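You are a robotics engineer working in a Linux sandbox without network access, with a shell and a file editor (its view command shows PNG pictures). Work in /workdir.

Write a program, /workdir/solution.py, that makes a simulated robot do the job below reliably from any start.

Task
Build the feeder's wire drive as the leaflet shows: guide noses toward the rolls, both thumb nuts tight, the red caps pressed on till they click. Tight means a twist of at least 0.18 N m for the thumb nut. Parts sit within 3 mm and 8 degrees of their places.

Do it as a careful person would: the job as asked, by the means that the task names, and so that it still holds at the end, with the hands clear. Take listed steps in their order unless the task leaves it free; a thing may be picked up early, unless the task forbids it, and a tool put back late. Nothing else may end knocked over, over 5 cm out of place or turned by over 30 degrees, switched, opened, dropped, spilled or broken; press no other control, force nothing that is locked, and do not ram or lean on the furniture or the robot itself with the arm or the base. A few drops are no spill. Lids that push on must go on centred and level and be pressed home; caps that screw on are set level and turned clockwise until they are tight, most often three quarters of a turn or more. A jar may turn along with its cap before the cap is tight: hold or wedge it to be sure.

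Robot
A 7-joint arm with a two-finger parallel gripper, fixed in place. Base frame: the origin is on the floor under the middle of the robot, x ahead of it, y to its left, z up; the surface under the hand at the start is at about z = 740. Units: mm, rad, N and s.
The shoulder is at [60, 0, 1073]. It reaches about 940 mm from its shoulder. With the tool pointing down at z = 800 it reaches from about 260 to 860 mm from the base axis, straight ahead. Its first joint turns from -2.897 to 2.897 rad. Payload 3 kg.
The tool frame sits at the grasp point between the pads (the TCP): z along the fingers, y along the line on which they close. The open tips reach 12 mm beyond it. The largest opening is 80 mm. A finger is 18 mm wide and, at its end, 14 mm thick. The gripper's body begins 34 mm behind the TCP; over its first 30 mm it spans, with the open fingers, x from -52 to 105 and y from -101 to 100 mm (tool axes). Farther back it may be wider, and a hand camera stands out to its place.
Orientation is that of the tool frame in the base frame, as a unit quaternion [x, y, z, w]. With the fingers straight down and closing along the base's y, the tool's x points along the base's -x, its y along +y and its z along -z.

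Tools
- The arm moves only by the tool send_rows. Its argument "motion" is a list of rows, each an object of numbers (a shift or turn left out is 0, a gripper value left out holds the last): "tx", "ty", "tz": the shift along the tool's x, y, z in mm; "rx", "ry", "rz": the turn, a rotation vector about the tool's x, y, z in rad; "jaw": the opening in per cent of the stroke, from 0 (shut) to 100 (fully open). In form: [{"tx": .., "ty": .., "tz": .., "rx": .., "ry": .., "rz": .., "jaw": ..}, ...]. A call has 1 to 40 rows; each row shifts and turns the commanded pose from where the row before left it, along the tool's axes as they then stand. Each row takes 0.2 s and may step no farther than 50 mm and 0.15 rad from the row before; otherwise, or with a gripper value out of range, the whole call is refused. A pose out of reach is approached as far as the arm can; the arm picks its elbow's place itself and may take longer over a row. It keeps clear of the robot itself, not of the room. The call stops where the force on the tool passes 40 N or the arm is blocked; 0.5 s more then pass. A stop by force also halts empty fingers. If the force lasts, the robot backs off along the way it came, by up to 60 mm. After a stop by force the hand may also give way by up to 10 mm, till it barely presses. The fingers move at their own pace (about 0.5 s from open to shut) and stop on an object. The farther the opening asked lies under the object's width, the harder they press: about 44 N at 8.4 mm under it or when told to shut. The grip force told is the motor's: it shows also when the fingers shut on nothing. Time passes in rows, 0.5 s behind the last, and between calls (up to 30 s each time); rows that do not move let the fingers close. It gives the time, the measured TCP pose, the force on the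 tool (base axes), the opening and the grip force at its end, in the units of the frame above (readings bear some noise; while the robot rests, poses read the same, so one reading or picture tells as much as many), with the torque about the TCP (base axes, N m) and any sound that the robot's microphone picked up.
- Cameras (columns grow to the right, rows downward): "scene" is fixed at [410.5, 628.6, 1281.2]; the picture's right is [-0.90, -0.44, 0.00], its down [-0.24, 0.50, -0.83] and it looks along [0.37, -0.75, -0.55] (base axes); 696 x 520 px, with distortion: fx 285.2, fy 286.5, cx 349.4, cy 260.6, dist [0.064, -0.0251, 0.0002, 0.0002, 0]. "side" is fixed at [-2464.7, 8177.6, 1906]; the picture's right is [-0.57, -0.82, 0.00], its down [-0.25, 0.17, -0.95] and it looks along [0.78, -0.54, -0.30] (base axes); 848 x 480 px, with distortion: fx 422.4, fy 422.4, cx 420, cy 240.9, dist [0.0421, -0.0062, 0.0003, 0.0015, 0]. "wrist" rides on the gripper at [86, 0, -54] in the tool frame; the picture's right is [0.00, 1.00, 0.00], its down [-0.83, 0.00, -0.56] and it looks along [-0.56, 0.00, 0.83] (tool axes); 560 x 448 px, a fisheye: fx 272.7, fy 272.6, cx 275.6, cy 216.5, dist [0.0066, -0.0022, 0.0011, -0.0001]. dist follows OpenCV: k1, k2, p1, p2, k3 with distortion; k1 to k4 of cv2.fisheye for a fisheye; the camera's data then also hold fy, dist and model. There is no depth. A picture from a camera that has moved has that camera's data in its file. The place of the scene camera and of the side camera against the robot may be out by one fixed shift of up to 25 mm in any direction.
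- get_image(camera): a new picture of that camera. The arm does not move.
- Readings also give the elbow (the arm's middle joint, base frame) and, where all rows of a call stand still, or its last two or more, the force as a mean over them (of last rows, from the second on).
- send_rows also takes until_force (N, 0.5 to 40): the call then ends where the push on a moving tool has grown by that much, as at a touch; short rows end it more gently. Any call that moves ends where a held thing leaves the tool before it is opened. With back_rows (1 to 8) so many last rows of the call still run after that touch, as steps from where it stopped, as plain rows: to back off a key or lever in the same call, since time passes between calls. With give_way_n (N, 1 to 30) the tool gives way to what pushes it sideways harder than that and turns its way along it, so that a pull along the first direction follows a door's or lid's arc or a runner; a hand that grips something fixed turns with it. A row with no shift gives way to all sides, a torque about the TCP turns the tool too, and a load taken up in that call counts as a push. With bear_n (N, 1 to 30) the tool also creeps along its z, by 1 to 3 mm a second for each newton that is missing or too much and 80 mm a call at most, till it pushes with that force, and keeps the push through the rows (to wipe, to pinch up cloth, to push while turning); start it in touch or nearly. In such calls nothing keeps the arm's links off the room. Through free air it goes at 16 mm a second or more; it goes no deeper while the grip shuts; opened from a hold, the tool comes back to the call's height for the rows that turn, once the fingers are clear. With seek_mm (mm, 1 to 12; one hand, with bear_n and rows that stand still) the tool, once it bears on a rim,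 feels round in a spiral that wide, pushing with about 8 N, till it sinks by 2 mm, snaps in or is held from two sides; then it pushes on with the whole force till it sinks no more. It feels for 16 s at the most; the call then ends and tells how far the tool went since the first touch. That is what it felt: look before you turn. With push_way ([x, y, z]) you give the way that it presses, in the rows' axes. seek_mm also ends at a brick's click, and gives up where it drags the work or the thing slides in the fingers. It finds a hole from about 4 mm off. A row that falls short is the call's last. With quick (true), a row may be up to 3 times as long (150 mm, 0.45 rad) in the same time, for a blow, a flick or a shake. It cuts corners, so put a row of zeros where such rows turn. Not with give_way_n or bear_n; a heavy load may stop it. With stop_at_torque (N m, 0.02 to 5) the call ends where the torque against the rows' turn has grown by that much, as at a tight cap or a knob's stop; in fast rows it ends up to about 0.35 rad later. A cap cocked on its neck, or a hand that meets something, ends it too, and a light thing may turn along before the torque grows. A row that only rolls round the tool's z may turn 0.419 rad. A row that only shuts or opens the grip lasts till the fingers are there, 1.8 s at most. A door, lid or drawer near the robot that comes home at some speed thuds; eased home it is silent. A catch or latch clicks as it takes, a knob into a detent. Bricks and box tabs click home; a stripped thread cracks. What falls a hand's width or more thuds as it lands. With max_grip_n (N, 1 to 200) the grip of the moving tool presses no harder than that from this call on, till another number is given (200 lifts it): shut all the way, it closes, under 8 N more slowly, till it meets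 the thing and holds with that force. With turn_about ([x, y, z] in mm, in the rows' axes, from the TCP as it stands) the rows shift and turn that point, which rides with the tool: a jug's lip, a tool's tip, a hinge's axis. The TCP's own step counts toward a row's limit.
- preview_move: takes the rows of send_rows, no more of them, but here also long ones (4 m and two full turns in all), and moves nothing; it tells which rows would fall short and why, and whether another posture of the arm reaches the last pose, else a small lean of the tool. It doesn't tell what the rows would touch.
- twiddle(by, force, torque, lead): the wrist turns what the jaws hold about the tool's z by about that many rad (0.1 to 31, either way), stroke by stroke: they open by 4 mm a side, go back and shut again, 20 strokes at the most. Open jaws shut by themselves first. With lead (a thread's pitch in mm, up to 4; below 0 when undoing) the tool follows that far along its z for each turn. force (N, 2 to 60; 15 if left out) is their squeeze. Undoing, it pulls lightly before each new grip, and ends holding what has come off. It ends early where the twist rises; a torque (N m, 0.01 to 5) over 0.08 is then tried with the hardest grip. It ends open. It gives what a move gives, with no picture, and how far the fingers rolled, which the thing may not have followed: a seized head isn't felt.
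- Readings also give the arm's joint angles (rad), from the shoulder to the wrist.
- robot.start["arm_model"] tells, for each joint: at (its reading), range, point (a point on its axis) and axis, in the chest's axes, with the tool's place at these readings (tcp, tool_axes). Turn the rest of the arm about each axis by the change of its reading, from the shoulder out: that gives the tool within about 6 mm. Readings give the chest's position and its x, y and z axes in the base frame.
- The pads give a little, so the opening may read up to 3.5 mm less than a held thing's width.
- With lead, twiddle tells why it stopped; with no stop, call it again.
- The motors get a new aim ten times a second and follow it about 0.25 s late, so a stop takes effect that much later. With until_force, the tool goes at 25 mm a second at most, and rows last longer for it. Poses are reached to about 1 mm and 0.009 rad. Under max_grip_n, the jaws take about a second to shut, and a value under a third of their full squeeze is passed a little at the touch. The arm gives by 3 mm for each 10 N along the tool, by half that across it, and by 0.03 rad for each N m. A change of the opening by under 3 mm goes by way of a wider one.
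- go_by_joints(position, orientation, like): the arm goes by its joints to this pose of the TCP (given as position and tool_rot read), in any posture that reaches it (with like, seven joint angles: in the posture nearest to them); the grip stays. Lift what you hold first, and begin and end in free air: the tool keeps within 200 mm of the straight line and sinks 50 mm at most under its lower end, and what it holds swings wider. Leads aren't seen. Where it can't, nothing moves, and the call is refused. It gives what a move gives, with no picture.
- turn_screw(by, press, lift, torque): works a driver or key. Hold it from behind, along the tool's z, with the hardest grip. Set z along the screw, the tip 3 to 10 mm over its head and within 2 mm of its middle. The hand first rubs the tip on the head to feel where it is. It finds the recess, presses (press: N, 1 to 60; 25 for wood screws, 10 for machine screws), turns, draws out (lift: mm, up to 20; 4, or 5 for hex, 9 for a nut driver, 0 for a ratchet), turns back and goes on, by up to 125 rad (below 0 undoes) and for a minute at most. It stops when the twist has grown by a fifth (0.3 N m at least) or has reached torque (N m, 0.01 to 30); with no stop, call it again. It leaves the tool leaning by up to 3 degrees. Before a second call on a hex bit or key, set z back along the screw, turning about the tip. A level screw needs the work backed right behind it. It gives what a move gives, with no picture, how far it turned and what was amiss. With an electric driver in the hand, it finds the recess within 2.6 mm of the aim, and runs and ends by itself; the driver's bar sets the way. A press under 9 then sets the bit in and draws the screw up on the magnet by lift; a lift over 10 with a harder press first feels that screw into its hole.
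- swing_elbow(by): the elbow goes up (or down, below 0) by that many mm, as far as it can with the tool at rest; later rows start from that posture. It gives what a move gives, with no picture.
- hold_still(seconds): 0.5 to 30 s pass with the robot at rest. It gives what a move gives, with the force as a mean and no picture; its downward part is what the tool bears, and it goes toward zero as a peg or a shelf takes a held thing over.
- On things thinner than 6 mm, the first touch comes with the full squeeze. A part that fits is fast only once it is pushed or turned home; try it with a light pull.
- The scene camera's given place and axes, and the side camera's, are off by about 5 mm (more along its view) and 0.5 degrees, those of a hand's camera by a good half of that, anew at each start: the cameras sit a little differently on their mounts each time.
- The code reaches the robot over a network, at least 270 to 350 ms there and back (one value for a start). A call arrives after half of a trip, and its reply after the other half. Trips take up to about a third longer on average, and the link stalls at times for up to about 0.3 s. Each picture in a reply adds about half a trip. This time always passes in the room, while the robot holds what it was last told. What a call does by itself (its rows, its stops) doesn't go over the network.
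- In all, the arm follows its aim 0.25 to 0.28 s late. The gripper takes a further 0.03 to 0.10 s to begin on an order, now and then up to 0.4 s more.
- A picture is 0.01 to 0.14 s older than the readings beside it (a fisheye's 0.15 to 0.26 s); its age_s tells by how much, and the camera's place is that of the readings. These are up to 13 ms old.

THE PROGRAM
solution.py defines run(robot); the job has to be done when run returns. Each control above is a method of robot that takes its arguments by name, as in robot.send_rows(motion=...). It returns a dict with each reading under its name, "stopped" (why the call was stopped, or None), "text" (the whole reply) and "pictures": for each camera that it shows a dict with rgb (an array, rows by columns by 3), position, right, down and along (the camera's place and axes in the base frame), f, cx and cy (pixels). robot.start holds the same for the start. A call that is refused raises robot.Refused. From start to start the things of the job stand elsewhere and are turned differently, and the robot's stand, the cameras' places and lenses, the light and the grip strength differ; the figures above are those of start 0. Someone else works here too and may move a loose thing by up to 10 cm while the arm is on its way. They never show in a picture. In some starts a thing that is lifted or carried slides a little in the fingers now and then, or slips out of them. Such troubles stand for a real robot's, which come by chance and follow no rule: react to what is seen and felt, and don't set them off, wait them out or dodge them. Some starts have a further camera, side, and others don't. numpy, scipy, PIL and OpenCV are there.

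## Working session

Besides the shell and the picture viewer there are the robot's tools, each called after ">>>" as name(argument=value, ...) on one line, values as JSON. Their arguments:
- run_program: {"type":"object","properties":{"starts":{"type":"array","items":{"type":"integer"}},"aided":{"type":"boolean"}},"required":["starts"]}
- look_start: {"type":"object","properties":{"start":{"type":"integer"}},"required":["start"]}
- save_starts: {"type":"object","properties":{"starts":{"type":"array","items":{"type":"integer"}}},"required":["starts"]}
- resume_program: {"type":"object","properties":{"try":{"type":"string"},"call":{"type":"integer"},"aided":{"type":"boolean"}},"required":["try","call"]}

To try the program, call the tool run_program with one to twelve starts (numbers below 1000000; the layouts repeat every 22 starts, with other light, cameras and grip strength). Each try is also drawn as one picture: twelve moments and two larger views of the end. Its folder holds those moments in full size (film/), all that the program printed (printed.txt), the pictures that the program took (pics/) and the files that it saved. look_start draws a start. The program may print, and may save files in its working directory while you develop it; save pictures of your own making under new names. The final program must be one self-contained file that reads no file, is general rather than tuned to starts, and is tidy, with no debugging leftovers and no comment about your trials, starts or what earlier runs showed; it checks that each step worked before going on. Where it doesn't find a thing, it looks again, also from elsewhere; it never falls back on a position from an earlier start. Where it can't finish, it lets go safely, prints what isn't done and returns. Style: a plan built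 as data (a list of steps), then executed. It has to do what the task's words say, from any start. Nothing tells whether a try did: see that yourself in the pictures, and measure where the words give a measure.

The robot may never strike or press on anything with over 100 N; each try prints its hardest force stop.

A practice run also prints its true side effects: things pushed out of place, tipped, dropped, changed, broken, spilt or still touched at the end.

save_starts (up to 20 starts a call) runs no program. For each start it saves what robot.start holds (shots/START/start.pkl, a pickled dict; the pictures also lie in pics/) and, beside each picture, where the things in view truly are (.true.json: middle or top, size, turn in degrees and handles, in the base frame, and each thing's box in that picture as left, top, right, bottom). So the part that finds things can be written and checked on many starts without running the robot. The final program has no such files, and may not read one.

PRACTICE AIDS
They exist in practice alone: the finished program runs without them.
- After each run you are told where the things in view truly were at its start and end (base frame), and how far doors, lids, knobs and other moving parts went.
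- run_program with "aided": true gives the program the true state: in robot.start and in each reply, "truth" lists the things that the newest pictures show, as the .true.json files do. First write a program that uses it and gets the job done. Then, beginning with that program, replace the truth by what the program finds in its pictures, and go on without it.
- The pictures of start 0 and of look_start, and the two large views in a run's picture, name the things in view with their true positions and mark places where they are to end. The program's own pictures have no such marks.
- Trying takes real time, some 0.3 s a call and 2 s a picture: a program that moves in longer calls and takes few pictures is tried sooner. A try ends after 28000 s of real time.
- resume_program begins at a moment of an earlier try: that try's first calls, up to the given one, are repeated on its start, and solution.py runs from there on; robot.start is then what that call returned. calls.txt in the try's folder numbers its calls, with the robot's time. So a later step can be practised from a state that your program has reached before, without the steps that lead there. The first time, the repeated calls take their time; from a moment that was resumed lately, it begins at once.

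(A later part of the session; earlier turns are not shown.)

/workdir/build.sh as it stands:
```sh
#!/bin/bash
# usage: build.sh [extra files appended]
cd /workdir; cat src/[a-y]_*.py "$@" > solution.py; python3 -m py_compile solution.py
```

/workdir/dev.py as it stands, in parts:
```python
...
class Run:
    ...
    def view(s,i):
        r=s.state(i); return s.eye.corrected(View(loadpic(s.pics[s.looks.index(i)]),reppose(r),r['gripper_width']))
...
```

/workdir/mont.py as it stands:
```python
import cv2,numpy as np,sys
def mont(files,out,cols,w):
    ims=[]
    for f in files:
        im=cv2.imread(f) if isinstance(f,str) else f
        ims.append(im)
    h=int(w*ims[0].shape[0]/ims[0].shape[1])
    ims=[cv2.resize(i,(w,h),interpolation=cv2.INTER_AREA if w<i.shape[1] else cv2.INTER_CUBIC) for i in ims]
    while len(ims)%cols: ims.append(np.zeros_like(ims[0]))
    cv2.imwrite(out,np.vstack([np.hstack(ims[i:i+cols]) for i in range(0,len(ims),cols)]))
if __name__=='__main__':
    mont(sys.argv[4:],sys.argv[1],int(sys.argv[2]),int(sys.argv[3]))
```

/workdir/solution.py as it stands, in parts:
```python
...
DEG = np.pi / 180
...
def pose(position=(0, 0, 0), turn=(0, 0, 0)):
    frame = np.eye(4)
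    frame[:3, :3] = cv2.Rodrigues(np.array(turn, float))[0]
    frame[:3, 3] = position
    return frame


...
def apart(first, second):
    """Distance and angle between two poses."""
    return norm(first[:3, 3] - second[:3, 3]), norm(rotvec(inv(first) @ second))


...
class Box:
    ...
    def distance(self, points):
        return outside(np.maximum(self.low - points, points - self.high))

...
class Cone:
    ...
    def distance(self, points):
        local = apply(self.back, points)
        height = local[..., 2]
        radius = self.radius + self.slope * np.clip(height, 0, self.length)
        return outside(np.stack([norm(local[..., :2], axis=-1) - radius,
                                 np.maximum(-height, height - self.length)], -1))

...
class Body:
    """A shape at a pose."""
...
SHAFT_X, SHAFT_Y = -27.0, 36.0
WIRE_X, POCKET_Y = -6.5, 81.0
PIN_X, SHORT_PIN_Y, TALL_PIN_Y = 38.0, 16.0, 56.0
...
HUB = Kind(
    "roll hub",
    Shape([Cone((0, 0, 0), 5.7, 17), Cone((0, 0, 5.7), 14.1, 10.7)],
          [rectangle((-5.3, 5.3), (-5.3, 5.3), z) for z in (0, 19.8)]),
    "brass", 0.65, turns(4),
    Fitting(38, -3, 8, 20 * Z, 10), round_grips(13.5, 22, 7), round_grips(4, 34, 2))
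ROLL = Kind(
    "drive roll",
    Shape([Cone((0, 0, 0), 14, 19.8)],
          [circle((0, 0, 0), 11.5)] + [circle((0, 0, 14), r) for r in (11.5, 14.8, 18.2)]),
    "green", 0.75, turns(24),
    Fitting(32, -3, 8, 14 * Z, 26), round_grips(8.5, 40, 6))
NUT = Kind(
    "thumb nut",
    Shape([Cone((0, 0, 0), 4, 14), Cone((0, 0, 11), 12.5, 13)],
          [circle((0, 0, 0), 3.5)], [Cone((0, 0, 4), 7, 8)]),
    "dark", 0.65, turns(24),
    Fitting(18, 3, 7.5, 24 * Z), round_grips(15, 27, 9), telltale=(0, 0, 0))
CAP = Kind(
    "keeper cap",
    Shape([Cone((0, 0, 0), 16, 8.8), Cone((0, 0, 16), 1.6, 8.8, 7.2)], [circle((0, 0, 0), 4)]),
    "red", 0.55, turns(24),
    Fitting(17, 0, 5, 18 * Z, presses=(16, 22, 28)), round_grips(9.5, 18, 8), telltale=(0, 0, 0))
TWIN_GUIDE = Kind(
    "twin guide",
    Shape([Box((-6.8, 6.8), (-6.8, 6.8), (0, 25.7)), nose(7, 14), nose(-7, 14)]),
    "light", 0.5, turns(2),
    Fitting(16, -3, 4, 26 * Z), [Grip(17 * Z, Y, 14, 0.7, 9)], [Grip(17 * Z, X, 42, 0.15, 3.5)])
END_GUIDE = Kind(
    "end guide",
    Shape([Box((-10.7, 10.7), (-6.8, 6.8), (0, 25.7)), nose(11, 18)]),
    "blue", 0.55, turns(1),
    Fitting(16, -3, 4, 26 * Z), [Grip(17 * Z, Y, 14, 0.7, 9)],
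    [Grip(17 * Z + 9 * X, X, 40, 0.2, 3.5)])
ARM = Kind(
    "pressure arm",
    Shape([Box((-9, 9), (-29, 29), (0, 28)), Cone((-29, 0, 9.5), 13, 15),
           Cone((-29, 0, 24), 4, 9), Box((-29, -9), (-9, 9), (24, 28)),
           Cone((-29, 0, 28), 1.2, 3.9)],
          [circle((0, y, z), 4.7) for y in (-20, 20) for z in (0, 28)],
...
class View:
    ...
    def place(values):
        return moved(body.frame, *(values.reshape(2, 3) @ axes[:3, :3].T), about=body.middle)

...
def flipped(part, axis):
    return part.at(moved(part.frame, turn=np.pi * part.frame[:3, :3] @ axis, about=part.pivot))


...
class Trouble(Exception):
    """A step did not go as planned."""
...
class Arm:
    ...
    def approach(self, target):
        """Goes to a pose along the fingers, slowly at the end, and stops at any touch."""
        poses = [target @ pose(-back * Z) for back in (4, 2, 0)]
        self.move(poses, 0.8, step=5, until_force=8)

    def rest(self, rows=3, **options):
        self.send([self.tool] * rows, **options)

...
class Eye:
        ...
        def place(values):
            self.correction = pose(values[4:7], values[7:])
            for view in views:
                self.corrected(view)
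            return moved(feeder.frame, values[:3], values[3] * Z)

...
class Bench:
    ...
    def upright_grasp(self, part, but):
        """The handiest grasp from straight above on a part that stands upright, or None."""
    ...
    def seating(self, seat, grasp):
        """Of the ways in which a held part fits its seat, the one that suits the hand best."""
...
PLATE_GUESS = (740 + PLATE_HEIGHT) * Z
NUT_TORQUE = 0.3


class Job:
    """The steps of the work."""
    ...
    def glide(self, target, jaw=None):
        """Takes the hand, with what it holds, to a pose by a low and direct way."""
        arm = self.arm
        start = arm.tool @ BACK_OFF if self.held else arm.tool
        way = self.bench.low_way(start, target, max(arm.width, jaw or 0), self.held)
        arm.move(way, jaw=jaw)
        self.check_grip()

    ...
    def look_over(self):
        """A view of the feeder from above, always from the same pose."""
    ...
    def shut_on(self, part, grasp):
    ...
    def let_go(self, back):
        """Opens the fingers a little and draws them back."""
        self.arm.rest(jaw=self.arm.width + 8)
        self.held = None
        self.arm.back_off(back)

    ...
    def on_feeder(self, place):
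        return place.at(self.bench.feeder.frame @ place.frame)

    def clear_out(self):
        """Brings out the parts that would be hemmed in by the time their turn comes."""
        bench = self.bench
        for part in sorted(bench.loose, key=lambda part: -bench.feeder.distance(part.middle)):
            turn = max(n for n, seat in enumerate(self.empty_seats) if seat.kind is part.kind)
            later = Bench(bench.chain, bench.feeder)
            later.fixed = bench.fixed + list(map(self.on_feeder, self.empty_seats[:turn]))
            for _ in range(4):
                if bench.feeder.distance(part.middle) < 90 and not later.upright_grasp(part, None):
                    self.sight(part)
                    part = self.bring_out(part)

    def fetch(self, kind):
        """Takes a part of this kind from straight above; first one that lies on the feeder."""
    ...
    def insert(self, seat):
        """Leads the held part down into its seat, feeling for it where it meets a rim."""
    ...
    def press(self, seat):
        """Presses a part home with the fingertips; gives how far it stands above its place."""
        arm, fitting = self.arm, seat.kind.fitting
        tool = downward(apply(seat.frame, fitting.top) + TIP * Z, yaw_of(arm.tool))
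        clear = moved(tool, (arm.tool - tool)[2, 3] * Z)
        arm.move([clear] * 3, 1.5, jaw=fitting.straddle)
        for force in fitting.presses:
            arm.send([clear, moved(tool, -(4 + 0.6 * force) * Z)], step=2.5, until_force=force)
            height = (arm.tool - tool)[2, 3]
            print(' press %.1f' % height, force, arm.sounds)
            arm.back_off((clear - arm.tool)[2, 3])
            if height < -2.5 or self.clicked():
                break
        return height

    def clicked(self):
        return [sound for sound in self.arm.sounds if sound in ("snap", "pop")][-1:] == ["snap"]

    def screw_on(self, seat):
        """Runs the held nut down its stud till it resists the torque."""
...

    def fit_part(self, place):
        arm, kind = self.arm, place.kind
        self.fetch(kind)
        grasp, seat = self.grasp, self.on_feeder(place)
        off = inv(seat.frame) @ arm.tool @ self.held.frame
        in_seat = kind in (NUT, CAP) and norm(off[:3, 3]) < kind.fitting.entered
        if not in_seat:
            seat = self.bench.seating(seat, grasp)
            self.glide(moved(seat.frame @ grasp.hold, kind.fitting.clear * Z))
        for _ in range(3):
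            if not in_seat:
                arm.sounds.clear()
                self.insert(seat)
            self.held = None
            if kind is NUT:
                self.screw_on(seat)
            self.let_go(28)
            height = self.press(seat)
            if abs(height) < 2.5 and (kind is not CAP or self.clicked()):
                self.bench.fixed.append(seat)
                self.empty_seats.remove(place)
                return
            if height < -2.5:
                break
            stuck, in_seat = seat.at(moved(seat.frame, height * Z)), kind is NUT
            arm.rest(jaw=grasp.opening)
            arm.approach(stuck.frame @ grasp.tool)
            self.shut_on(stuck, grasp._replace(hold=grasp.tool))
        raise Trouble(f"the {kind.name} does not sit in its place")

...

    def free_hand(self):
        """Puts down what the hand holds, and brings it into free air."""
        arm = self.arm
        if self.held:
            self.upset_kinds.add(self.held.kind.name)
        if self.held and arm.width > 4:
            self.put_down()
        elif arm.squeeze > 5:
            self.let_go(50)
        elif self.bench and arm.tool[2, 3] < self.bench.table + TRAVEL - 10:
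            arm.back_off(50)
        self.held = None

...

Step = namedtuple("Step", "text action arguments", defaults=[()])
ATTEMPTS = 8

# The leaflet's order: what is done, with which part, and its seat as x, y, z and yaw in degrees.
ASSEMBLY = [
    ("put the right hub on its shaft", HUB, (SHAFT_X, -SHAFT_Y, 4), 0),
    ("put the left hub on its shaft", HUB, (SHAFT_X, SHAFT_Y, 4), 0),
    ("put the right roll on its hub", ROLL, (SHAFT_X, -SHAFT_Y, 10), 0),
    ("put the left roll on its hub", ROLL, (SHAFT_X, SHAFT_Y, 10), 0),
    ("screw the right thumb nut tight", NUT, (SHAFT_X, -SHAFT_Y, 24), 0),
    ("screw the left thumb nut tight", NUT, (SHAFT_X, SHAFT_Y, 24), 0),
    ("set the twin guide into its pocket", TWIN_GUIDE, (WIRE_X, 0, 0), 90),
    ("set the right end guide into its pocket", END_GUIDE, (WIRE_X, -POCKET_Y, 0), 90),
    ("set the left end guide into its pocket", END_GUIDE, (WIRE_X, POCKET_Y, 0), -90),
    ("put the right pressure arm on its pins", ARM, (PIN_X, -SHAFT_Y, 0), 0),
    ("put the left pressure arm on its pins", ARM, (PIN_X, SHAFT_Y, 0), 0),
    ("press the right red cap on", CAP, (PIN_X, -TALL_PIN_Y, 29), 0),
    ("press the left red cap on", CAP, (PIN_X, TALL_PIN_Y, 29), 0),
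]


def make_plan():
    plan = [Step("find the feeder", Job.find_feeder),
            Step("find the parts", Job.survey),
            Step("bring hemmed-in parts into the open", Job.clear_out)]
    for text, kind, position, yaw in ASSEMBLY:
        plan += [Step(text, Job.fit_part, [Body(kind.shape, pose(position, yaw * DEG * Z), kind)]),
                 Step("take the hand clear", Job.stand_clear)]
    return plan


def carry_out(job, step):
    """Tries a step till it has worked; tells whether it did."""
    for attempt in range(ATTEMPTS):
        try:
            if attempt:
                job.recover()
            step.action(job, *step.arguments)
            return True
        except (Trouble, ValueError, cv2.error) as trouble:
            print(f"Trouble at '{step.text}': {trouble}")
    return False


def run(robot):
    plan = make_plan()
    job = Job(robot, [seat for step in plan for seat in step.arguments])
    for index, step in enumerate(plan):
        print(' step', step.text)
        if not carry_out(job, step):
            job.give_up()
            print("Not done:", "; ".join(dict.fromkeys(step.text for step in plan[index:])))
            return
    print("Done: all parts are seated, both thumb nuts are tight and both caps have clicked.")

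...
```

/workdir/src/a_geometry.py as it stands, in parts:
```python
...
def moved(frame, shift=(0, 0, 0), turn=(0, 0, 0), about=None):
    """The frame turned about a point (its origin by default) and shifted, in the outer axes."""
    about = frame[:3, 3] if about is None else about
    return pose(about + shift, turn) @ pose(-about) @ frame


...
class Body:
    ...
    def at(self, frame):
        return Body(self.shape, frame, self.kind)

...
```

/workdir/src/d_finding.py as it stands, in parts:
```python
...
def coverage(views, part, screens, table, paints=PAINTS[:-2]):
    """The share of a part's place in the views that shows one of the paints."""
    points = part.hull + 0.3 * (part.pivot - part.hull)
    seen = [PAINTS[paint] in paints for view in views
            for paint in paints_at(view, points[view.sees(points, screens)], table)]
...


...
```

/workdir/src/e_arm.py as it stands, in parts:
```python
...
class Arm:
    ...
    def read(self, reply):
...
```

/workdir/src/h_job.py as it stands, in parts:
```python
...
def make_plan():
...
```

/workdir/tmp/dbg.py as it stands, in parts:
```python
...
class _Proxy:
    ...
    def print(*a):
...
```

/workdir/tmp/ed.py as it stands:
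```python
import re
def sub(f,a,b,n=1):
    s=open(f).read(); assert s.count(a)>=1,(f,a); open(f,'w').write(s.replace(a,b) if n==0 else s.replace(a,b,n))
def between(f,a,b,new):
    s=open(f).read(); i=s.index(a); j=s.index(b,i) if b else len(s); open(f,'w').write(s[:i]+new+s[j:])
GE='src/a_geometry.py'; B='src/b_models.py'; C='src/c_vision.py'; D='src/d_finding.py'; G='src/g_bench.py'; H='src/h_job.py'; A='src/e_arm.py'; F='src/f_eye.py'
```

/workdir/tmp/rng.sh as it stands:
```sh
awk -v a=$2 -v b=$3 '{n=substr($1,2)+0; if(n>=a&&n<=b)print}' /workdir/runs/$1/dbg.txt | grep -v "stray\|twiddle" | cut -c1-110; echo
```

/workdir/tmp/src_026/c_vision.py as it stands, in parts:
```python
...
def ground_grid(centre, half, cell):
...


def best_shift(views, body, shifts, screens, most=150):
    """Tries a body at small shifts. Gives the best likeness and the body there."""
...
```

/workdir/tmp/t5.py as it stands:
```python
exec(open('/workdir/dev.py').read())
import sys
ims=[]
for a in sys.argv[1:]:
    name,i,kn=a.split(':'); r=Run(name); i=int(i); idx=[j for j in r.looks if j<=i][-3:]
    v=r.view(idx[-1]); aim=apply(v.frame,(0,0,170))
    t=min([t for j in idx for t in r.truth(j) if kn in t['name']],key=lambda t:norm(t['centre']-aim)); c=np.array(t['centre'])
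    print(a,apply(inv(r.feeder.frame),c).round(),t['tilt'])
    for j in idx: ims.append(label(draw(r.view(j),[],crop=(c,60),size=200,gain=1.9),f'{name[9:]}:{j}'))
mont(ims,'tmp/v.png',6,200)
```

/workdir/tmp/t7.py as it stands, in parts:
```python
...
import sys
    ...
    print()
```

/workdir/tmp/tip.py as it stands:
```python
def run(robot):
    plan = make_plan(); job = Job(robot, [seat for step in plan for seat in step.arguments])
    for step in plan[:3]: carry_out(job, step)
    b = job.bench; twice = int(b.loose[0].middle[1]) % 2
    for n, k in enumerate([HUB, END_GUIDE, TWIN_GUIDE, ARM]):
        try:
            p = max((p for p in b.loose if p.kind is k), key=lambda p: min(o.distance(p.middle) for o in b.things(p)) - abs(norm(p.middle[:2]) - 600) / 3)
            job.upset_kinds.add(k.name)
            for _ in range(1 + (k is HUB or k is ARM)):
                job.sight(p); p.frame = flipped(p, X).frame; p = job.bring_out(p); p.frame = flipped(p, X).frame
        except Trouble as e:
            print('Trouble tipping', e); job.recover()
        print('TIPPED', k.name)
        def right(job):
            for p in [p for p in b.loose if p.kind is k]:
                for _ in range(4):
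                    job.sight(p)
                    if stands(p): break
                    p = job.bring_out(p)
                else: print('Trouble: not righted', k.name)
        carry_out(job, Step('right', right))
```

```bash
cd /workdir; python3 tmp/t7.py 030_start21 030_start0
```

```text
 roll hub: [43]0 p-0.1 
 drive roll: [57]0 p-0.1 
 pressure arm: [70]0 p-0.2 
 roll hub: [96]0 p0.7 | [155]0 [171]0 
 end guide: [187]0 p-1. | [211]0 [227]90 p-1. [251]0 
 twin guide: [267]0 p0.6 | [293]91 p0.1 [348]92 p-0.8 [374]0 
 pressure arm: [390]0 p0.7 [416]90 p0.9 | [442]0 [459]179 p0.6 [485]90 p1. [510]0 

 end guide: [41]0 p0.1 
 drive roll: [55]0 p-0.1 
 roll hub: [70]0 p0.2 [94]0 p0.7 | [150]0 [166]0 
 end guide: [182]0 p-1. | [209]0 [226]90 p0.4 [250]0 
 twin guide: [266]0 p0.6 | [291]89 p-0.9 [317]0 
 pressure arm: [333]0 p0.7 | [393]0 [409]91 p0.9 [435]0 
```

```bash
cd /workdir && cat > tmp/t9.py <<'E'
exec(open('/workdir/dev.py').read())
import os,sys
res={}
for name in sorted(glob.glob('runs/'+sys.argv[1])):
    r=Run(os.path.basename(name)); idx=[i for i in r.looks if 'look_over' in r.log[i][4] and 'survey' not in r.log[i][4]]
    seats=[s.at(r.feeder.frame@s.frame) for st in make_plan() for s in st.arguments]; vs=[r.view(i) for i in idx]
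    for n,s in enumerate(seats[:len(vs)-1]):
        sc=r.fixed+seats[:n]
        def f(v,b): return best_shift([v],b,ground_grid(0*X,2,.5).reshape(-1,3),sc)[0]/b.kind.likeness
        o=s.at(moved(s.frame,turn=np.pi*Z))
        res.setdefault(s.kind.name,[]).append((f(vs[n+1],s),f(vs[n],s),f(vs[n+1],o)/f(vs[n+1],s),coverage([vs[n+1]],s,sc,r.tint,[s.kind.paint]),coverage([vs[n]],s,sc,r.tint,[s.kind.paint])))
for k,a in res.items(): a=np.array(a); print(k,len(a),'present',a[:,0].min().round(2),a[:,0].mean().round(2),'absent',a[:,1].max().round(2),'flip',a[:,2].max().round(2),'paint',a[:,3].min().round(2),a[:,4].max().round(2))
E
python3 tmp/t9.py '02[78]*'
```

```text
roll hub 16 present 1.03 1.13 absent 0.28 flip 1.04 paint 0.97 0.0
drive roll 16 present 0.99 1.05 absent 0.53 flip 1.03 paint 0.22 0.06
thumb nut 13 present 0.78 0.88 absent 1.18 flip 1.02 paint 0.9 0.09
twin guide 5 present 0.87 0.96 absent 0.36 flip 1.03 paint 0.02 0.0
end guide 10 present 0.71 0.91 absent -0.06 flip 0.73 paint 0.64 0.0
pressure arm 10 present 0.92 0.98 absent 0.13 flip 0.66 paint 0.7 0.95
keeper cap 8 present 1.25 1.39 absent 0.15 flip 1.01 paint 0.95 0.0
```

```bash
cd /workdir && python3 - <<'E'
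exec(open('tmp/ed.py').read())
between(H,'    def fit_part','    def free_hand','''    def fasten(self, seat, entered):
        """Brings the held part home and lets go; takes hold again where it stands proud."""
        arm, grasp, kind = self.arm, self.grasp, seat.kind
        for _ in range(3):
            if not entered:
                arm.sounds.clear()
                self.insert(seat)
            self.held = None
            if kind is NUT:
                self.screw_on(seat)
            self.let_go(28)
            height = self.press(seat)
            if height < -SEATED:
                break
            if height < SEATED and (kind is not CAP or self.clicked()):
                return
            proud, entered = seat.at(moved(seat.frame, height * Z)), kind is NUT
            arm.rest(jaw=grasp.opening)
            arm.approach(proud.frame @ grasp.tool)
            self.shut_on(proud, grasp._replace(hold=grasp.tool))
        raise Trouble(f"the {kind.name} does not sit in its place")

    def inspect(self, seat):
        """Takes the hand clear, and sees that a part is in its seat the right way round."""
        view, shifts = self.look_over(), ground_grid(np.zeros(3), 2, 0.5).reshape(-1, 3)
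        right, reverse = (best_shift([view], part, shifts, self.bench.fixed)[0]
                          for part in (seat, flipped(seat, Z)))
        print(' inspect %.2f %.2f' % (right / seat.kind.likeness, reverse / right))
        if right < 0.35 * seat.kind.likeness or (len(seat.kind.turns) == 1 and reverse > right):
            raise Trouble(f"the {seat.kind.name} does not look right in its place")
        self.overview = view

    def fit_part(self, place):
        """Fetches a part and fits it; `place` is the part at its seat in the feeder's frame."""
        kind, seat = place.kind, self.on_feeder(place)
        self.fetch(kind)
        away, _ = apart(seat.frame, self.arm.tool @ self.held.frame)
        entered = kind in (NUT, CAP) and away < kind.fitting.entered
        if not entered:
            seat = self.bench.seating(seat, self.grasp)
            self.glide(moved(seat.frame @ self.grasp.hold, kind.fitting.clear * Z))
        self.fasten(seat, entered)
        self.inspect(seat)
        self.bench.fixed.append(seat)
        self.empty_seats.remove(place)

''')
sub(H,'if height < -2.5 or self.clicked()','if height < -SEATED or self.clicked()')
sub(H,'''NUT_TORQUE = 0.3
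''','''# The torque that a tight nut resists (N m), and how far off its height a seated part may be.
NUT_TORQUE = 0.3
SEATED = 2.5
''')
between(H,'def make_plan','def carry_out','''def make_plan():
    """The steps, and the seats that they fill."""
    steps = [Step(text, Job.fit_part, [Body(kind.shape, pose(position, yaw * DEG * Z), kind)])
             for text, kind, position, yaw in ASSEMBLY]
    return PREPARATION + steps, [step.arguments[0] for step in steps]


''')
between(H,'Step = namedtuple','def carry_out','''Step = namedtuple("Step", "text action arguments", defaults=[()])
ATTEMPTS = 8


def fit_step(text, kind, position, yaw=0):
    return Step(text, Job.fit_part, [Body(kind.shape, pose(position, yaw * DEG * Z), kind)])


PLAN = [
    Step("find the feeder", Job.find_feeder),
    Step("find the parts", Job.survey),
    Step("bring hemmed-in parts into the open", Job.clear_out),
    fit_step("put the right hub on its shaft", HUB, (SHAFT_X, -SHAFT_Y, 4)),
    fit_step("put the left hub on its shaft", HUB, (SHAFT_X, SHAFT_Y, 4)),
    fit_step("put the right roll on its hub", ROLL, (SHAFT_X, -SHAFT_Y, 10)),
    fit_step("put the left roll on its hub", ROLL, (SHAFT_X, SHAFT_Y, 10)),
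    fit_step("screw the right thumb nut tight", NUT, (SHAFT_X, -SHAFT_Y, 24)),
    fit_step("screw the left thumb nut tight", NUT, (SHAFT_X, SHAFT_Y, 24)),
    fit_step("set the twin guide between the rolls", TWIN_GUIDE, (WIRE_X, 0, 0), yaw=90),
    fit_step("set the right end guide, nose inward", END_GUIDE, (WIRE_X, -POCKET_Y, 0), yaw=90),
    fit_step("set the left end guide, nose inward", END_GUIDE, (WIRE_X, POCKET_Y, 0), yaw=-90),
    fit_step("put the right pressure arm on its pins", ARM, (PIN_X, -SHAFT_Y, 0)),
    fit_step("put the left pressure arm on its pins", ARM, (PIN_X, SHAFT_Y, 0)),
    fit_step("press the right red cap on till it clicks", CAP, (PIN_X, -TALL_PIN_Y, 29)),
    fit_step("press the left red cap on till it clicks", CAP, (PIN_X, TALL_PIN_Y, 29)),
]


''')
sub(H,'''    plan = make_plan()
    job = Job(robot, [seat for step in plan for seat in step.arguments])
    for index, step in enumerate(plan):''','''    job = Job(robot, [seat for step in PLAN for seat in step.arguments])
    for index, step in enumerate(PLAN):''')
sub(H,'"; ".join(dict.fromkeys(step.text for step in plan[index:]))','"; ".join(left.text for left in PLAN[index:])')
sub(H,'''                if bench.feeder.distance(part.middle) < 90 and not later.upright_grasp(part, None):
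''','''                if (part in bench.loose and bench.feeder.distance(part.middle) < 90
                        and not later.upright_grasp(part, None)):
''')
E
sed -i 's/make_plan()/PLAN/' tmp/tip.py tmp/straytest.py tmp/t9.py
cat > final.sh <<'E'
#!/bin/bash
cd /workdir; cat src/[a-y]_*.py | grep -v "^ *print('" > solution.py; python3 -m py_compile solution.py; awk 'length>100{print FILENAME":"NR": long"}' solution.py; python3 -m pyflakes solution.py 2>/dev/null; wc -l solution.py; md5sum solution.py
E
chmod +x final.sh; ./final.sh; ./build.sh tmp/dbg.py
```

```text
solution.py:715: long
solution.py:1212: long
1745 solution.py
0e52240f3b7514e0c31626a0a229cc6c  solution.py
```

>>> run_program(starts=[110,111,112,113,114,115,116,117,118,119,120])

```text
start 110: the program ran to its end; ended at 1147 s after 391 calls; force stops 0; side effects: none; picture: runs/031_start110/film.png
truly, at the start (base frame, mm): roll hub middle [653.0, 278.0, 750.0], turned 0.0 degrees; drive roll middle [597.0, 0.0, 747.0], turned -134.0 degrees; end guide middle [593.0, -157.0, 753.0], turned 167.0 degrees; pressure arm middle [537.0, -305.0, 754.0], turned 76.0 degrees; roll hub middle [724.0, 151.0, 750.0], turned -52.0 degrees; drive roll middle [546.0, 372.0, 747.0], turned 148.0 degrees; end guide middle [838.0, -70.0, 753.0], turned 24.0 degrees; pressure arm middle [575.0, -417.0, 754.0], turned 48.0 degrees; twin guide middle [408.0, -115.0, 753.0], turned 46.0 degrees; thumb nut middle [794.0, 217.0, 752.0], turned -159.0 degrees; keeper cap middle [821.0, -3.0, 749.0], turned 179.0 degrees; thumb nut middle [581.0, 127.0, 752.0], turned -138.0 degrees; keeper cap middle [517.0, -44.0, 749.0], turned 139.0 degrees
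truly, at the end (base frame, mm): drive roll middle [670.0, 36.0, 819.0], turned -134.0 degrees; end guide middle [691.0, 72.0, 815.0], turned -90.0 degrees; pressure arm middle [718.0, 36.0, 816.0], turned -89.0 degrees; roll hub middle [670.0, 36.0, 816.0], turned 0.0 degrees; drive roll middle [670.0, -37.0, 819.0], turned 110.0 degrees; end guide middle [691.0, -72.0, 815.0], turned 90.0 degrees; pressure arm middle [718.0, -36.0, 816.0], turned -89.0 degrees; twin guide middle [691.0, 1.0, 815.0], turned 90.0 degrees; thumb nut middle [669.0, 36.0, 838.0], turned 160.0 degrees; keeper cap middle [735.0, -56.0, 841.0], turned -1.0 degrees; thumb nut middle [669.0, -36.0, 838.0], turned -157.0 degrees; keeper cap middle [735.0, 56.0, 840.0], turned 153.0 degrees; leaflet middle [999.0, 0.0, 873.0], turned -91.0 degrees
[391] Done: all parts are seated, both thumb nuts are tight and both caps have clicked.

start 111: the program ran to its end; ended at 1044 s after 366 calls; force stops 0; side effects: none; picture: runs/031_start111/film.png
truly, at the start (base frame, mm): roll hub middle [491.0, 702.0, 750.0], turned 70.0 degrees; drive roll middle [417.0, 721.0, 747.0], turned -67.0 degrees; end guide middle [786.0, 379.0, 753.0], turned -99.0 degrees; pressure arm middle [696.0, 490.0, 754.0], turned 121.0 degrees; roll hub middle [333.0, 508.0, 750.0], turned 115.0 degrees; drive roll middle [455.0, 403.0, 747.0], turned 142.0 degrees; end guide middle [725.0, 416.0, 753.0], turned -47.0 degrees; pressure arm middle [563.0, 166.0, 754.0], turned -5.0 degrees; twin guide middle [704.0, 304.0, 753.0], turned -159.0 degrees; thumb nut middle [577.0, 566.0, 752.0], turned 61.0 degrees; keeper cap middle [597.0, 297.0, 749.0], turned 58.0 degrees; thumb nut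 middle [226.0, 663.0, 752.0], turned 62.0 degrees; keeper cap middle [506.0, 281.0, 749.0], turned 151.0 degrees
truly, at the end (base frame, mm): roll hub middle [484.0, 463.0, 816.0], turned 45.0 degrees; drive roll middle [484.0, 463.0, 819.0], turned -81.0 degrees; end guide middle [473.0, 503.0, 815.0], turned -45.0 degrees; pressure arm middle [569.0, 446.0, 816.0], turned -44.0 degrees; drive roll middle [535.0, 413.0, 819.0], turned 136.0 degrees; end guide middle [574.0, 402.0, 815.0], turned 135.0 degrees; pressure arm middle [518.0, 498.0, 816.0], turned -45.0 degrees; twin guide middle [524.0, 453.0, 815.0], turned -45.0 degrees; thumb nut middle [534.0, 413.0, 838.0], turned -130.0 degrees; keeper cap middle [515.0, 524.0, 840.0], turned 43.0 degrees; thumb nut middle [483.0, 464.0, 838.0], turned 11.0 degrees; keeper cap middle [595.0, 445.0, 841.0], turned 166.0 degrees; leaflet middle [734.0, 674.0, 873.0], turned -46.0 degrees
[366] Done: all parts are seated, both thumb nuts are tight and both caps have clicked.

start 112: the program ran to its end; ended at 1271 s after 444 calls; force stops 0; side effects: none; picture: runs/031_start112/film.png
truly, at the start (base frame, mm): roll hub middle [436.0, 370.0, 750.0], turned 137.0 degrees; drive roll middle [395.0, 316.0, 747.0], turned 168.0 degrees; end guide middle [806.0, 349.0, 753.0], turned 85.0 degrees; pressure arm middle [688.0, 409.0, 754.0], turned -177.0 degrees; roll hub middle [432.0, 689.0, 750.0], turned -152.0 degrees; drive roll middle [618.0, 500.0, 747.0], turned -31.0 degrees; end guide middle [511.0, 307.0, 753.0], turned -163.0 degrees; pressure arm middle [621.0, 273.0, 754.0], turned 77.0 degrees; twin guide middle [546.0, 656.0, 753.0], turned 121.0 degrees; thumb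 nut middle [145.0, 535.0, 752.0], turned 31.0 degrees; keeper cap middle [724.0, 475.0, 749.0], turned -150.0 degrees; thumb nut middle [249.0, 811.0, 752.0], turned 21.0 degrees; keeper cap middle [733.0, 188.0, 749.0], turned 111.0 degrees
truly, at the end (base frame, mm): roll hub middle [449.0, 499.0, 816.0], turned 135.0 degrees; drive roll middle [500.0, 448.0, 819.0], turned 168.0 degrees; end guide middle [438.0, 539.0, 815.0], turned -45.0 degrees; pressure arm middle [482.0, 533.0, 816.0], turned -45.0 degrees; roll hub middle [500.0, 448.0, 816.0], turned -135.0 degrees; drive roll middle [449.0, 500.0, 819.0], turned -30.0 degrees; end guide middle [539.0, 438.0, 815.0], turned 135.0 degrees; pressure arm middle [534.0, 482.0, 816.0], turned -45.0 degrees; twin guide middle [489.0, 488.0, 815.0], turned 135.0 degrees; thumb nut middle [499.0, 448.0, 838.0], turned -25.0 degrees; keeper cap middle [480.0, 559.0, 840.0], turned -94.0 degrees; thumb nut middle [448.0, 499.0, 838.0], turned -15.0 degrees; keeper cap middle [559.0, 480.0, 840.0], turned 141.0 degrees; leaflet middle [660.0, 751.0, 873.0], turned -50.0 degrees
[306] the end guide does not look right in its place
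[444] Done: all parts are seated, both thumb nuts are tight and both caps have clicked.

start 113: the program ran to its end; ended at 1462 s after 533 calls; force stops 0; side effects: none; picture: runs/031_start113/film.png
truly, at the start (base frame, mm): drive roll middle [622.0, 385.0, 747.0], turned -119.0 degrees; end guide middle [783.0, -126.0, 753.0], turned 90.0 degrees; pressure arm middle [543.0, 12.0, 754.0], turned -34.0 degrees; roll hub middle [578.0, 109.0, 750.0], turned -165.0 degrees; drive roll middle [822.0, 271.0, 747.0], turned 120.0 degrees; end guide middle [836.0, 5.0, 753.0], turned -106.0 degrees; pressure arm middle [544.0, -103.0, 754.0], turned -87.0 degrees; twin guide middle [837.0, -290.0, 753.0], turned -169.0 degrees; thumb nut middle [727.0, 298.0, 752.0], turned -115.0 degrees; keeper cap middle [719.0, 215.0, 749.0], turned 61.0 degrees; thumb nut middle [593.0, 263.0, 752.0], turned 133.0 degrees; keeper cap middle [853.0, -93.0, 749.0], turned -98.0 degrees
truly, at the end (base frame, mm): drive roll middle [671.0, 14.0, 819.0], turned -149.0 degrees; end guide middle [690.0, 121.0, 815.0], turned -91.0 degrees; pressure arm middle [718.0, 87.0, 816.0], turned -90.0 degrees; roll hub middle [670.0, 14.0, 816.0], turned -90.0 degrees; drive roll middle [670.0, 85.0, 819.0], turned 90.0 degrees; end guide middle [691.0, -21.0, 815.0], turned 90.0 degrees; pressure arm middle [718.0, 14.0, 816.0], turned -90.0 degrees; twin guide middle [691.0, 51.0, 815.0], turned -90.0 degrees; thumb nut middle [669.0, 14.0, 838.0], turned -153.0 degrees; keeper cap middle [735.0, -6.0, 840.0], turned 46.0 degrees; thumb nut middle [669.0, 86.0, 838.0], turned 94.0 degrees; keeper cap middle [735.0, 106.0, 840.0], turned -53.0 degrees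; leaflet middle [1015.0, 111.0, 873.0], turned -89.0 degrees
[80] the roll hub is not where it was
[116] the roll hub is not where it was
[336] the fingers missed the twin guide
[533] Done: all parts are seated, both thumb nuts are tight and both caps have clicked.

start 114: the program ran to its end; ended at 1070 s after 365 calls; force stops 0; side effects: none; picture: runs/031_start114/film.png
truly, at the start (base frame, mm): roll hub middle [568.0, 335.0, 750.0], turned -32.0 degrees; drive roll middle [728.0, -67.0, 747.0], turned -161.0 degrees; pressure arm middle [636.0, -114.0, 754.0], turned 51.0 degrees; roll hub middle [526.0, -29.0, 750.0], turned 82.0 degrees; drive roll middle [472.0, 181.0, 747.0], turned -27.0 degrees; end guide middle [793.0, -72.0, 753.0], turned 1.0 degrees; pressure arm middle [537.0, -176.0, 754.0], turned -48.0 degrees; twin guide middle [464.0, -232.0, 753.0], turned -63.0 degrees; thumb nut middle [692.0, 315.0, 752.0], turned -96.0 degrees; keeper cap middle [792.0, 149.0, 749.0], turned 58.0 degrees; thumb nut middle [780.0, 312.0, 752.0], turned -58.0 degrees; keeper cap middle [473.0, 30.0, 749.0], turned -175.0 degrees
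truly, at the end (base frame, mm): roll hub middle [620.0, 136.0, 816.0], turned 0.0 degrees; drive roll middle [621.0, 136.0, 819.0], turned -116.0 degrees; end guide middle [640.0, 172.0, 815.0], turned -90.0 degrees; pressure arm middle [668.0, 136.0, 816.0], turned -90.0 degrees; roll hub middle [620.0, 64.0, 816.0], turned 90.0 degrees; drive roll middle [621.0, 64.0, 819.0], turned -27.0 degrees; end guide middle [641.0, 28.0, 815.0], turned 90.0 degrees; pressure arm middle [668.0, 63.0, 816.0], turned -90.0 degrees; twin guide middle [640.0, 99.0, 815.0], turned 90.0 degrees; thumb nut middle [619.0, 136.0, 838.0], turned -137.0 degrees; keeper cap middle [685.0, 156.0, 840.0], turned 43.0 degrees; thumb nut middle [619.0, 64.0, 838.0], turned -81.0 degrees; keeper cap middle [685.0, 44.0, 840.0], turned -175.0 degrees; leaflet middle [957.0, 88.0, 873.0], turned -86.0 degrees
[365] Done: all parts are seated, both thumb nuts are tight and both caps have clicked.

start 115: the program ran to its end; ended at 1142 s after 395 calls; force stops 0; side effects: none; picture: runs/031_start115/film.png
truly, at the start (base frame, mm): roll hub middle [792.0, 30.0, 750.0], turned 94.0 degrees; drive roll middle [461.0, 64.0, 747.0], turned 156.0 degrees; end guide middle [857.0, -238.0, 753.0], turned -20.0 degrees; pressure arm middle [557.0, -26.0, 754.0], turned -167.0 degrees; roll hub middle [594.0, 233.0, 750.0], turned 99.0 degrees; drive roll middle [542.0, 53.0, 747.0], turned 128.0 degrees; end guide middle [606.0, -297.0, 753.0], turned -91.0 degrees; pressure arm middle [704.0, -275.0, 754.0], turned 76.0 degrees; twin guide middle [556.0, -183.0, 753.0], turned -99.0 degrees; thumb nut middle [746.0, 242.0, 752.0], turned -138.0 degrees; keeper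 cap middle [493.0, -200.0, 749.0], turned -93.0 degrees; thumb nut middle [766.0, 144.0, 752.0], turned -9.0 degrees; keeper cap middle [811.0, -320.0, 749.0], turned -134.0 degrees
truly, at the end (base frame, mm): roll hub middle [620.0, -36.0, 816.0], turned 90.0 degrees; drive roll middle [620.0, -36.0, 819.0], turned 156.0 degrees; end guide middle [640.0, 71.0, 815.0], turned -90.0 degrees; pressure arm middle [668.0, 37.0, 816.0], turned -91.0 degrees; roll hub middle [620.0, 36.0, 816.0], turned 90.0 degrees; drive roll middle [620.0, 36.0, 819.0], turned 108.0 degrees; end guide middle [640.0, -71.0, 815.0], turned 90.0 degrees; pressure arm middle [668.0, -36.0, 816.0], turned -90.0 degrees; twin guide middle [641.0, 1.0, 815.0], turned -89.0 degrees; thumb nut middle [619.0, 36.0, 838.0], turned -176.0 degrees; keeper cap middle [685.0, -56.0, 840.0], turned -63.0 degrees; thumb nut middle [620.0, -36.0, 838.0], turned -17.0 degrees; keeper cap middle [685.0, 56.0, 840.0], turned -104.0 degrees; leaflet middle [958.0, 79.0, 873.0], turned -87.0 degrees
[44] the fingers missed the drive roll
[395] Done: all parts are seated, both thumb nuts are tight and both caps have clicked.

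start 116: the program ran to its end; ended at 1483 s after 532 calls; force stops 0; side effects: none; picture: runs/031_start116/film.png
truly, at the start (base frame, mm): roll hub middle [565.0, 310.0, 750.0], turned -125.0 degrees; drive roll middle [556.0, 143.0, 747.0], turned 62.0 degrees; end guide middle [857.0, -10.0, 753.0], turned 43.0 degrees; pressure arm middle [530.0, -55.0, 754.0], turned 120.0 degrees; roll hub middle [457.0, 325.0, 750.0], turned 162.0 degrees; end guide middle [649.0, -97.0, 753.0], turned 174.0 degrees; pressure arm middle [836.0, -226.0, 754.0], turned -3.0 degrees; twin guide middle [716.0, -111.0, 753.0], turned 8.0 degrees; thumb nut middle [755.0, 351.0, 752.0], turned 133.0 degrees; keeper cap middle [795.0, -147.0, 749.0], turned 46.0 degrees; thumb nut middle [605.0, 249.0, 752.0], turned 70.0 degrees; keeper cap middle [601.0, 29.0, 749.0], turned -25.0 degrees
truly, at the end (base frame, mm): roll hub middle [670.0, 64.0, 816.0], turned -180.0 degrees; drive roll middle [670.0, 64.0, 819.0], turned 77.0 degrees; end guide middle [690.0, 29.0, 815.0], turned 90.0 degrees; pressure arm middle [718.0, 64.0, 816.0], turned -90.0 degrees; roll hub middle [670.0, 136.0, 816.0], turned 180.0 degrees; drive roll middle [670.0, 136.0, 819.0], turned 44.0 degrees; end guide middle [690.0, 171.0, 815.0], turned -90.0 degrees; pressure arm middle [718.0, 137.0, 816.0], turned -90.0 degrees; twin guide middle [691.0, 101.0, 815.0], turned 90.0 degrees; thumb nut middle [669.0, 136.0, 838.0], turned 96.0 degrees; keeper cap middle [735.0, 44.0, 840.0], turned 63.0 degrees; thumb nut middle [669.0, 64.0, 838.0], turned 73.0 degrees; keeper cap middle [735.0, 156.0, 840.0], turned -10.0 degrees; leaflet middle [1009.0, 83.0, 873.0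], turned -95.0 degrees
[60] the fingers missed the end guide
[115] row 8: the held thing left the tool
[532] Done: all parts are seated, both thumb nuts are tight and both caps have clicked.

start 117: the program ran to its end; ended at 2095 s after 752 calls; force stops 0; side effects: none; picture: runs/031_start117/film.png
truly, at the start (base frame, mm): roll hub middle [517.0, 212.0, 750.0], turned -1.0 degrees; drive roll middle [712.0, 256.0, 747.0], turned 129.0 degrees; end guide middle [575.0, -264.0, 753.0], turned 91.0 degrees; pressure arm middle [573.0, -188.0, 754.0], turned -141.0 degrees; roll hub middle [756.0, 97.0, 750.0], turned 64.0 degrees; drive roll middle [741.0, 25.0, 747.0], turned -97.0 degrees; end guide middle [766.0, -87.0, 753.0], turned -65.0 degrees; pressure arm middle [707.0, -269.0, 754.0], turned -93.0 degrees; twin guide middle [837.0, -143.0, 753.0], turned -90.0 degrees; thumb nut middle [424.0, 183.0, 752.0], turned -132.0 degrees; keeper cap middle [741.0, -206.0, 749.0], turned -149.0 degrees; thumb nut middle [623.0, 332.0, 752.0], turned 23.0 degrees; keeper cap middle [523.0, -273.0, 749.0], turned -4.0 degrees
truly, at the end (base frame, mm): roll hub middle [620.0, 36.0, 816.0], turned 0.0 degrees; drive roll middle [620.0, -37.0, 819.0], turned 119.0 degrees; end guide middle [640.0, -72.0, 815.0], turned 90.0 degrees; pressure arm middle [668.0, 35.0, 816.0], turned -89.0 degrees; roll hub middle [620.0, -36.0, 816.0], turned 90.0 degrees; drive roll middle [620.0, 36.0, 819.0], turned -112.0 degrees; end guide middle [640.0, 72.0, 815.0], turned -90.0 degrees; pressure arm middle [667.0, -37.0, 816.0], turned -89.0 degrees; twin guide middle [641.0, 0.0, 815.0], turned 90.0 degrees; thumb nut middle [619.0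, -36.0, 838.0], turned 161.0 degrees; keeper cap middle [685.0, -56.0, 840.0], turned -133.0 degrees; thumb nut middle [619.0, 36.0, 838.0], turned -28.0 degrees; keeper cap middle [685.0, 56.0, 840.0], turned 27.0 degrees; leaflet middle [972.0, -23.0, 873.0], turned -92.0 degrees
[263] row 17: the held thing left the tool
[361] the end guide has slipped
[539] the end guide could not be brought into the open
[752] Done: all parts are seated, both thumb nuts are tight and both caps have clicked.

start 118: the program ran to its end; ended at 1083 s after 371 calls; force stops 0; side effects: none; picture: runs/031_start118/film.png
truly, at the start (base frame, mm): roll hub middle [352.0, 491.0, 750.0], turned 96.0 degrees; drive roll middle [140.0, 782.0, 747.0], turned 10.0 degrees; end guide middle [734.0, 468.0, 753.0], turned -61.0 degrees; pressure arm middle [388.0, 314.0, 754.0], turned -100.0 degrees; roll hub middle [306.0, 807.0, 750.0], turned -49.0 degrees; drive roll middle [206.0, 587.0, 747.0], turned 156.0 degrees; end guide middle [587.0, 483.0, 753.0], turned 31.0 degrees; pressure arm middle [514.0, 457.0, 754.0], turned -129.0 degrees; twin guide middle [555.0, 342.0, 753.0], turned 29.0 degrees; thumb nut middle [95.0, 568.0, 752.0], turned -87.0 degrees; keeper cap middle [525.0, 622.0, 749.0], turned -38.0 degrees; thumb nut middle [191.0, 716.0, 752.0], turned 115.0 degrees; keeper cap middle [610.0, 422.0, 749.0], turned 112.0 degrees
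truly, at the end (base frame, mm): roll hub middle [342.0, 605.0, 816.0], turned 135.0 degrees; drive roll middle [342.0, 606.0, 819.0], turned -4.0 degrees; end guide middle [332.0, 645.0, 815.0], turned -45.0 degrees; pressure arm middle [376.0, 639.0, 816.0], turned -45.0 degrees; roll hub middle [393.0, 555.0, 816.0], turned -45.0 degrees; drive roll middle [393.0, 555.0, 819.0], turned 171.0 degrees; end guide middle [432.0, 545.0, 815.0], turned 135.0 degrees; pressure arm middle [427.0, 588.0, 816.0], turned -45.0 degrees; twin guide middle [382.0, 595.0, 815.0], turned 135.0 degrees; thumb nut middle [342.0, 605.0, 838.0], turned -136.0 degrees; keeper cap middle [374.0, 665.0, 840.0], turned -4.0 degrees; thumb nut middle [393.0, 554.0, 838.0], turned 64.0 degrees; keeper cap middle [453.0, 586.0, 840.0], turned 142.0 degrees; leaflet middle [625.0, 747.0, 873.0], turned -44.0 degrees
[371] Done: all parts are seated, both thumb nuts are tight and both caps have clicked.

start 119: the program ran to its end; ended at 1206 s after 420 calls; force stops 0; side effects: none; picture: runs/031_start119/film.png
truly, at the start (base frame, mm): roll hub middle [105.0, 471.0, 750.0], turned -175.0 degrees; drive roll middle [352.0, 826.0, 747.0], turned -87.0 degrees; end guide middle [355.0, 425.0, 753.0], turned 123.0 degrees; pressure arm middle [731.0, 455.0, 754.0], turned -26.0 degrees; roll hub middle [169.0, 718.0, 750.0], turned -119.0 degrees; drive roll middle [268.0, 756.0, 747.0], turned 30.0 degrees; end guide middle [405.0, 440.0, 753.0], turned 134.0 degrees; pressure arm middle [582.0, 513.0, 754.0], turned 54.0 degrees; twin guide middle [529.0, 469.0, 753.0], turned 177.0 degrees; thumb nut middle [389.0, 725.0, 752.0], turned -132.0 degrees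; keeper cap middle [558.0, 397.0, 749.0], turned -57.0 degrees; thumb nut middle [456.0, 753.0, 752.0], turned 18.0 degrees; keeper cap middle [405.0, 361.0, 749.0], turned -166.0 degrees
truly, at the end (base frame, mm): roll hub middle [342.0, 605.0, 816.0], turned -136.0 degrees; drive roll middle [342.0, 606.0, 819.0], turned -116.0 degrees; end guide middle [433.0, 544.0, 815.0], turned 135.0 degrees; pressure arm middle [376.0, 639.0, 816.0], turned -45.0 degrees; roll hub middle [393.0, 555.0, 816.0], turned -135.0 degrees; drive roll middle [393.0, 555.0, 819.0], turned 120.0 degrees; end guide middle [332.0, 645.0, 815.0], turned -44.0 degrees; pressure arm middle [428.0, 588.0, 816.0], turned -45.0 degrees; twin guide middle [382.0, 595.0, 815.0], turned -45.0 degrees; thumb nut middle [393.0, 554.0, 838.0], turned -170.0 degrees; keeper cap middle [374.0, 665.0, 840.0], turned -27.0 degrees; thumb nut middle [342.0, 605.0, 838.0], turned -17.0 degrees; keeper cap middle [453.0, 586.0, 841.0], turned -151.0 degrees; leaflet middle [617.0, 793.0, 873.0], turned -43.0 degrees
[94] the fingers missed the roll hub
[420] Done: all parts are seated, both thumb nuts are tight and both caps have clicked.

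start 120: the program ran to its end; ended at 1086 s after 361 calls; force stops 0; side effects: none; picture: runs/031_start120/film.png
truly, at the start (base frame, mm): roll hub middle [722.0, 461.0, 750.0], turned -64.0 degrees; drive roll middle [777.0, 218.0, 747.0], turned 24.0 degrees; end guide middle [370.0, 45.0, 753.0], turned 140.0 degrees; pressure arm middle [823.0, -232.0, 754.0], turned 15.0 degrees; roll hub middle [436.0, 299.0, 750.0], turned 48.0 degrees; drive roll middle [797.0, 299.0, 747.0], turned 118.0 degrees; end guide middle [831.0, -151.0, 753.0], turned 101.0 degrees; pressure arm middle [626.0, -117.0, 754.0], turned -7.0 degrees; twin guide middle [499.0, 132.0, 753.0], turned -33.0 degrees; thumb nut middle [799.0, 85.0, 752.0], turned 17.0 degrees; keeper cap middle [752.0, -10.0, 749.0], turned -11.0 degrees; thumb nut middle [685.0, 318.0, 752.0], turned 10.0 degrees; keeper cap middle [547.0, -128.0, 749.0], turned -78.0 degrees
truly, at the end (base frame, mm): roll hub middle [620.0, 137.0, 816.0], turned 0.0 degrees; drive roll middle [620.0, 64.0, 819.0], turned 69.0 degrees; end guide middle [640.0, 171.0, 815.0], turned -89.0 degrees; pressure arm middle [667.0, 137.0, 816.0], turned -90.0 degrees; roll hub middle [620.0, 64.0, 816.0], turned 0.0 degrees; drive roll middle [620.0, 137.0, 819.0], turned 103.0 degrees; end guide middle [640.0, 29.0, 815.0], turned 89.0 degrees; pressure arm middle [668.0, 64.0, 816.0], turned -90.0 degrees; twin guide middle [640.0, 101.0, 815.0], turned 91.0 degrees; thumb nut middle [619.0, 64.0, 838.0], turned -4.0 degrees; keeper cap middle [685.0, 156.0, 840.0], turned 18.0 degrees; thumb nut middle [619.0, 136.0, 838.0], turned -27.0 degrees; keeper cap middle [685.0, 44.0, 840.0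], turned -64.0 degrees; leaflet middle [961.0, 141.0, 873.0], turned -92.0 degrees
[361] Done: all parts are seated, both thumb nuts are tight and both caps have clicked.
```

```bash
cd /workdir; bash tmp/rng.sh 031_start112 286 362; bash tmp/rng.sh 031_start113 40 160; python3 tmp/t7.py 031_start117 | grep -A0 "end guide"; cat runs/031*/dbg.txt | awk '/ step/{k=$5 $6} /inspect/{if(!(k in m)||$3<m[k])m[k]=$3; if($4>f[k])f[k]=$4} END{for(k in m)printf "%s %s %s; ", k,m[k],f[k]}'; python3 tmp/t5.py 031_start112:306:end 031_start113:80:hub 031_start113:116:hub 031_start117:361:end
```

```text
[289]  sight 0.81 0.82 end guide [0.3 0.7 0. ] tilt 0
[291]  pre 0.81 1.00 [ 0.  -0.2]
[297]  down [ 1.  -0.1 -0.1]
[301]  press 0.3 8 []
[306]  inspect 0.71 1.30
[306] Trouble at 'set the left end guide, nose inward': the end guide does not look right in its place
[330] survey 4 of 5 325
[340]  sight 0.88 0.97 end guide [-0.2  0.1  0.2] tilt 0
[342]  pre 1.04 0.77 [0.2 0.2]
[346]  down [ 0.5 -0.2 -0.7]
[350]  press 0.2 8 []
[355]  inspect 0.90 0.69
[355]  step put the right pressure arm on its pins
[358]  sight 0.95 0.92 pressure arm [0.6 0.3 0. ] tilt 0
[360]  pre 0.94 1.00 [-0.   0.2]

[41]  sight 0.94 0.95 end guide [ 0.8 -0.1  0. ] tilt 0
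[41]  bring out 1.0695616329140942 [ 0.   0.   0.1 -0.   0.   0. ]
[43]  pre 0.96 1.00 [0.2 0.2]
[55]  sight 0.85 0.99 keeper cap [-0.3  0.7  0. ] tilt 0
[55]  bring out 0.4007572046375653 [-0.2  0.   0.1  0.  -0.   0. ]
[57]  pre 1.37 1.00 [-0.4 -0.3]
[68]  sight 0.67 0.40 roll hub [ 0.5 -0.2  0. ] tilt 0
[68]  bring out 100 None
[73]  drag touch [-0.4  0.3  0.4] [17.5 30.3  0. ]
[75]  drag end [ 0.  -0.9  0.5] None
[76]  step put the right hub on its shaft
[80]  sight 0.40 0.70 roll hub [0.4 0.7 0. ] tilt 0
[80] Trouble at 'put the right hub on its shaft': the roll hub is not where it was
[113] survey 13 of 13 200
[116]  sight 0.40 0.65 roll hub [-0.4  0.3  0. ] tilt 0
[116] Trouble at 'put the right hub on its shaft': the roll hub is not where it was
[149] survey 13 of 13 212
[152]  sight 0.52 0.71 roll hub [-0.2  0.3  0. ] tilt 0
[154]  pre 0.67 1.00 [-0.3 -0.2]
[160]  down [ 0.5 -0.  -0.1]

 end guide: [64]0(true ?) p0. 
--
 end guide: [238]0(true ?) [258]0(true ?) [305]90(true ?) p-0.1 [330]89(true ?) p0.3 [355]89(true ?) p0.4 [405]90(true ?) p0.3 [429]90(true ?) p0.2 [455]89(true ?) p0.1 [481]90(true ?) p0.2 [505]90(true ?) p0.2 [531]89(true ?) p0.2 [582]90(true ?) p0.1 [606]90(true ?) p0.3 [630]90(true ?) p-0.9 [656]0(true ?) 
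leftend 0.71 1.30; leftthumb 0.74 1.01; rightthumb 0.76 1.03; rightred 1.18 1.01; leftred 1.41 1.01; rightpressure 0.87 0.67; righthub 1.06 1.04; leftroll 0.91 1.02; lefthub 1.04 1.02; twinguide 0.86 1.02; leftpressure 0.89 0.55; rightend 0.79 0.67; rightroll 1.02 1.02; Traceback (most recent call last):
  File "/workdir/tmp/t5.py", line 7, in <module>
    t=min([t for j in idx for t in r.truth(j) if kn in t['name']],key=lambda t:norm(t['centre']-aim)); c=np.array(t['centre'])
ValueError: min() iterable argument is empty
```

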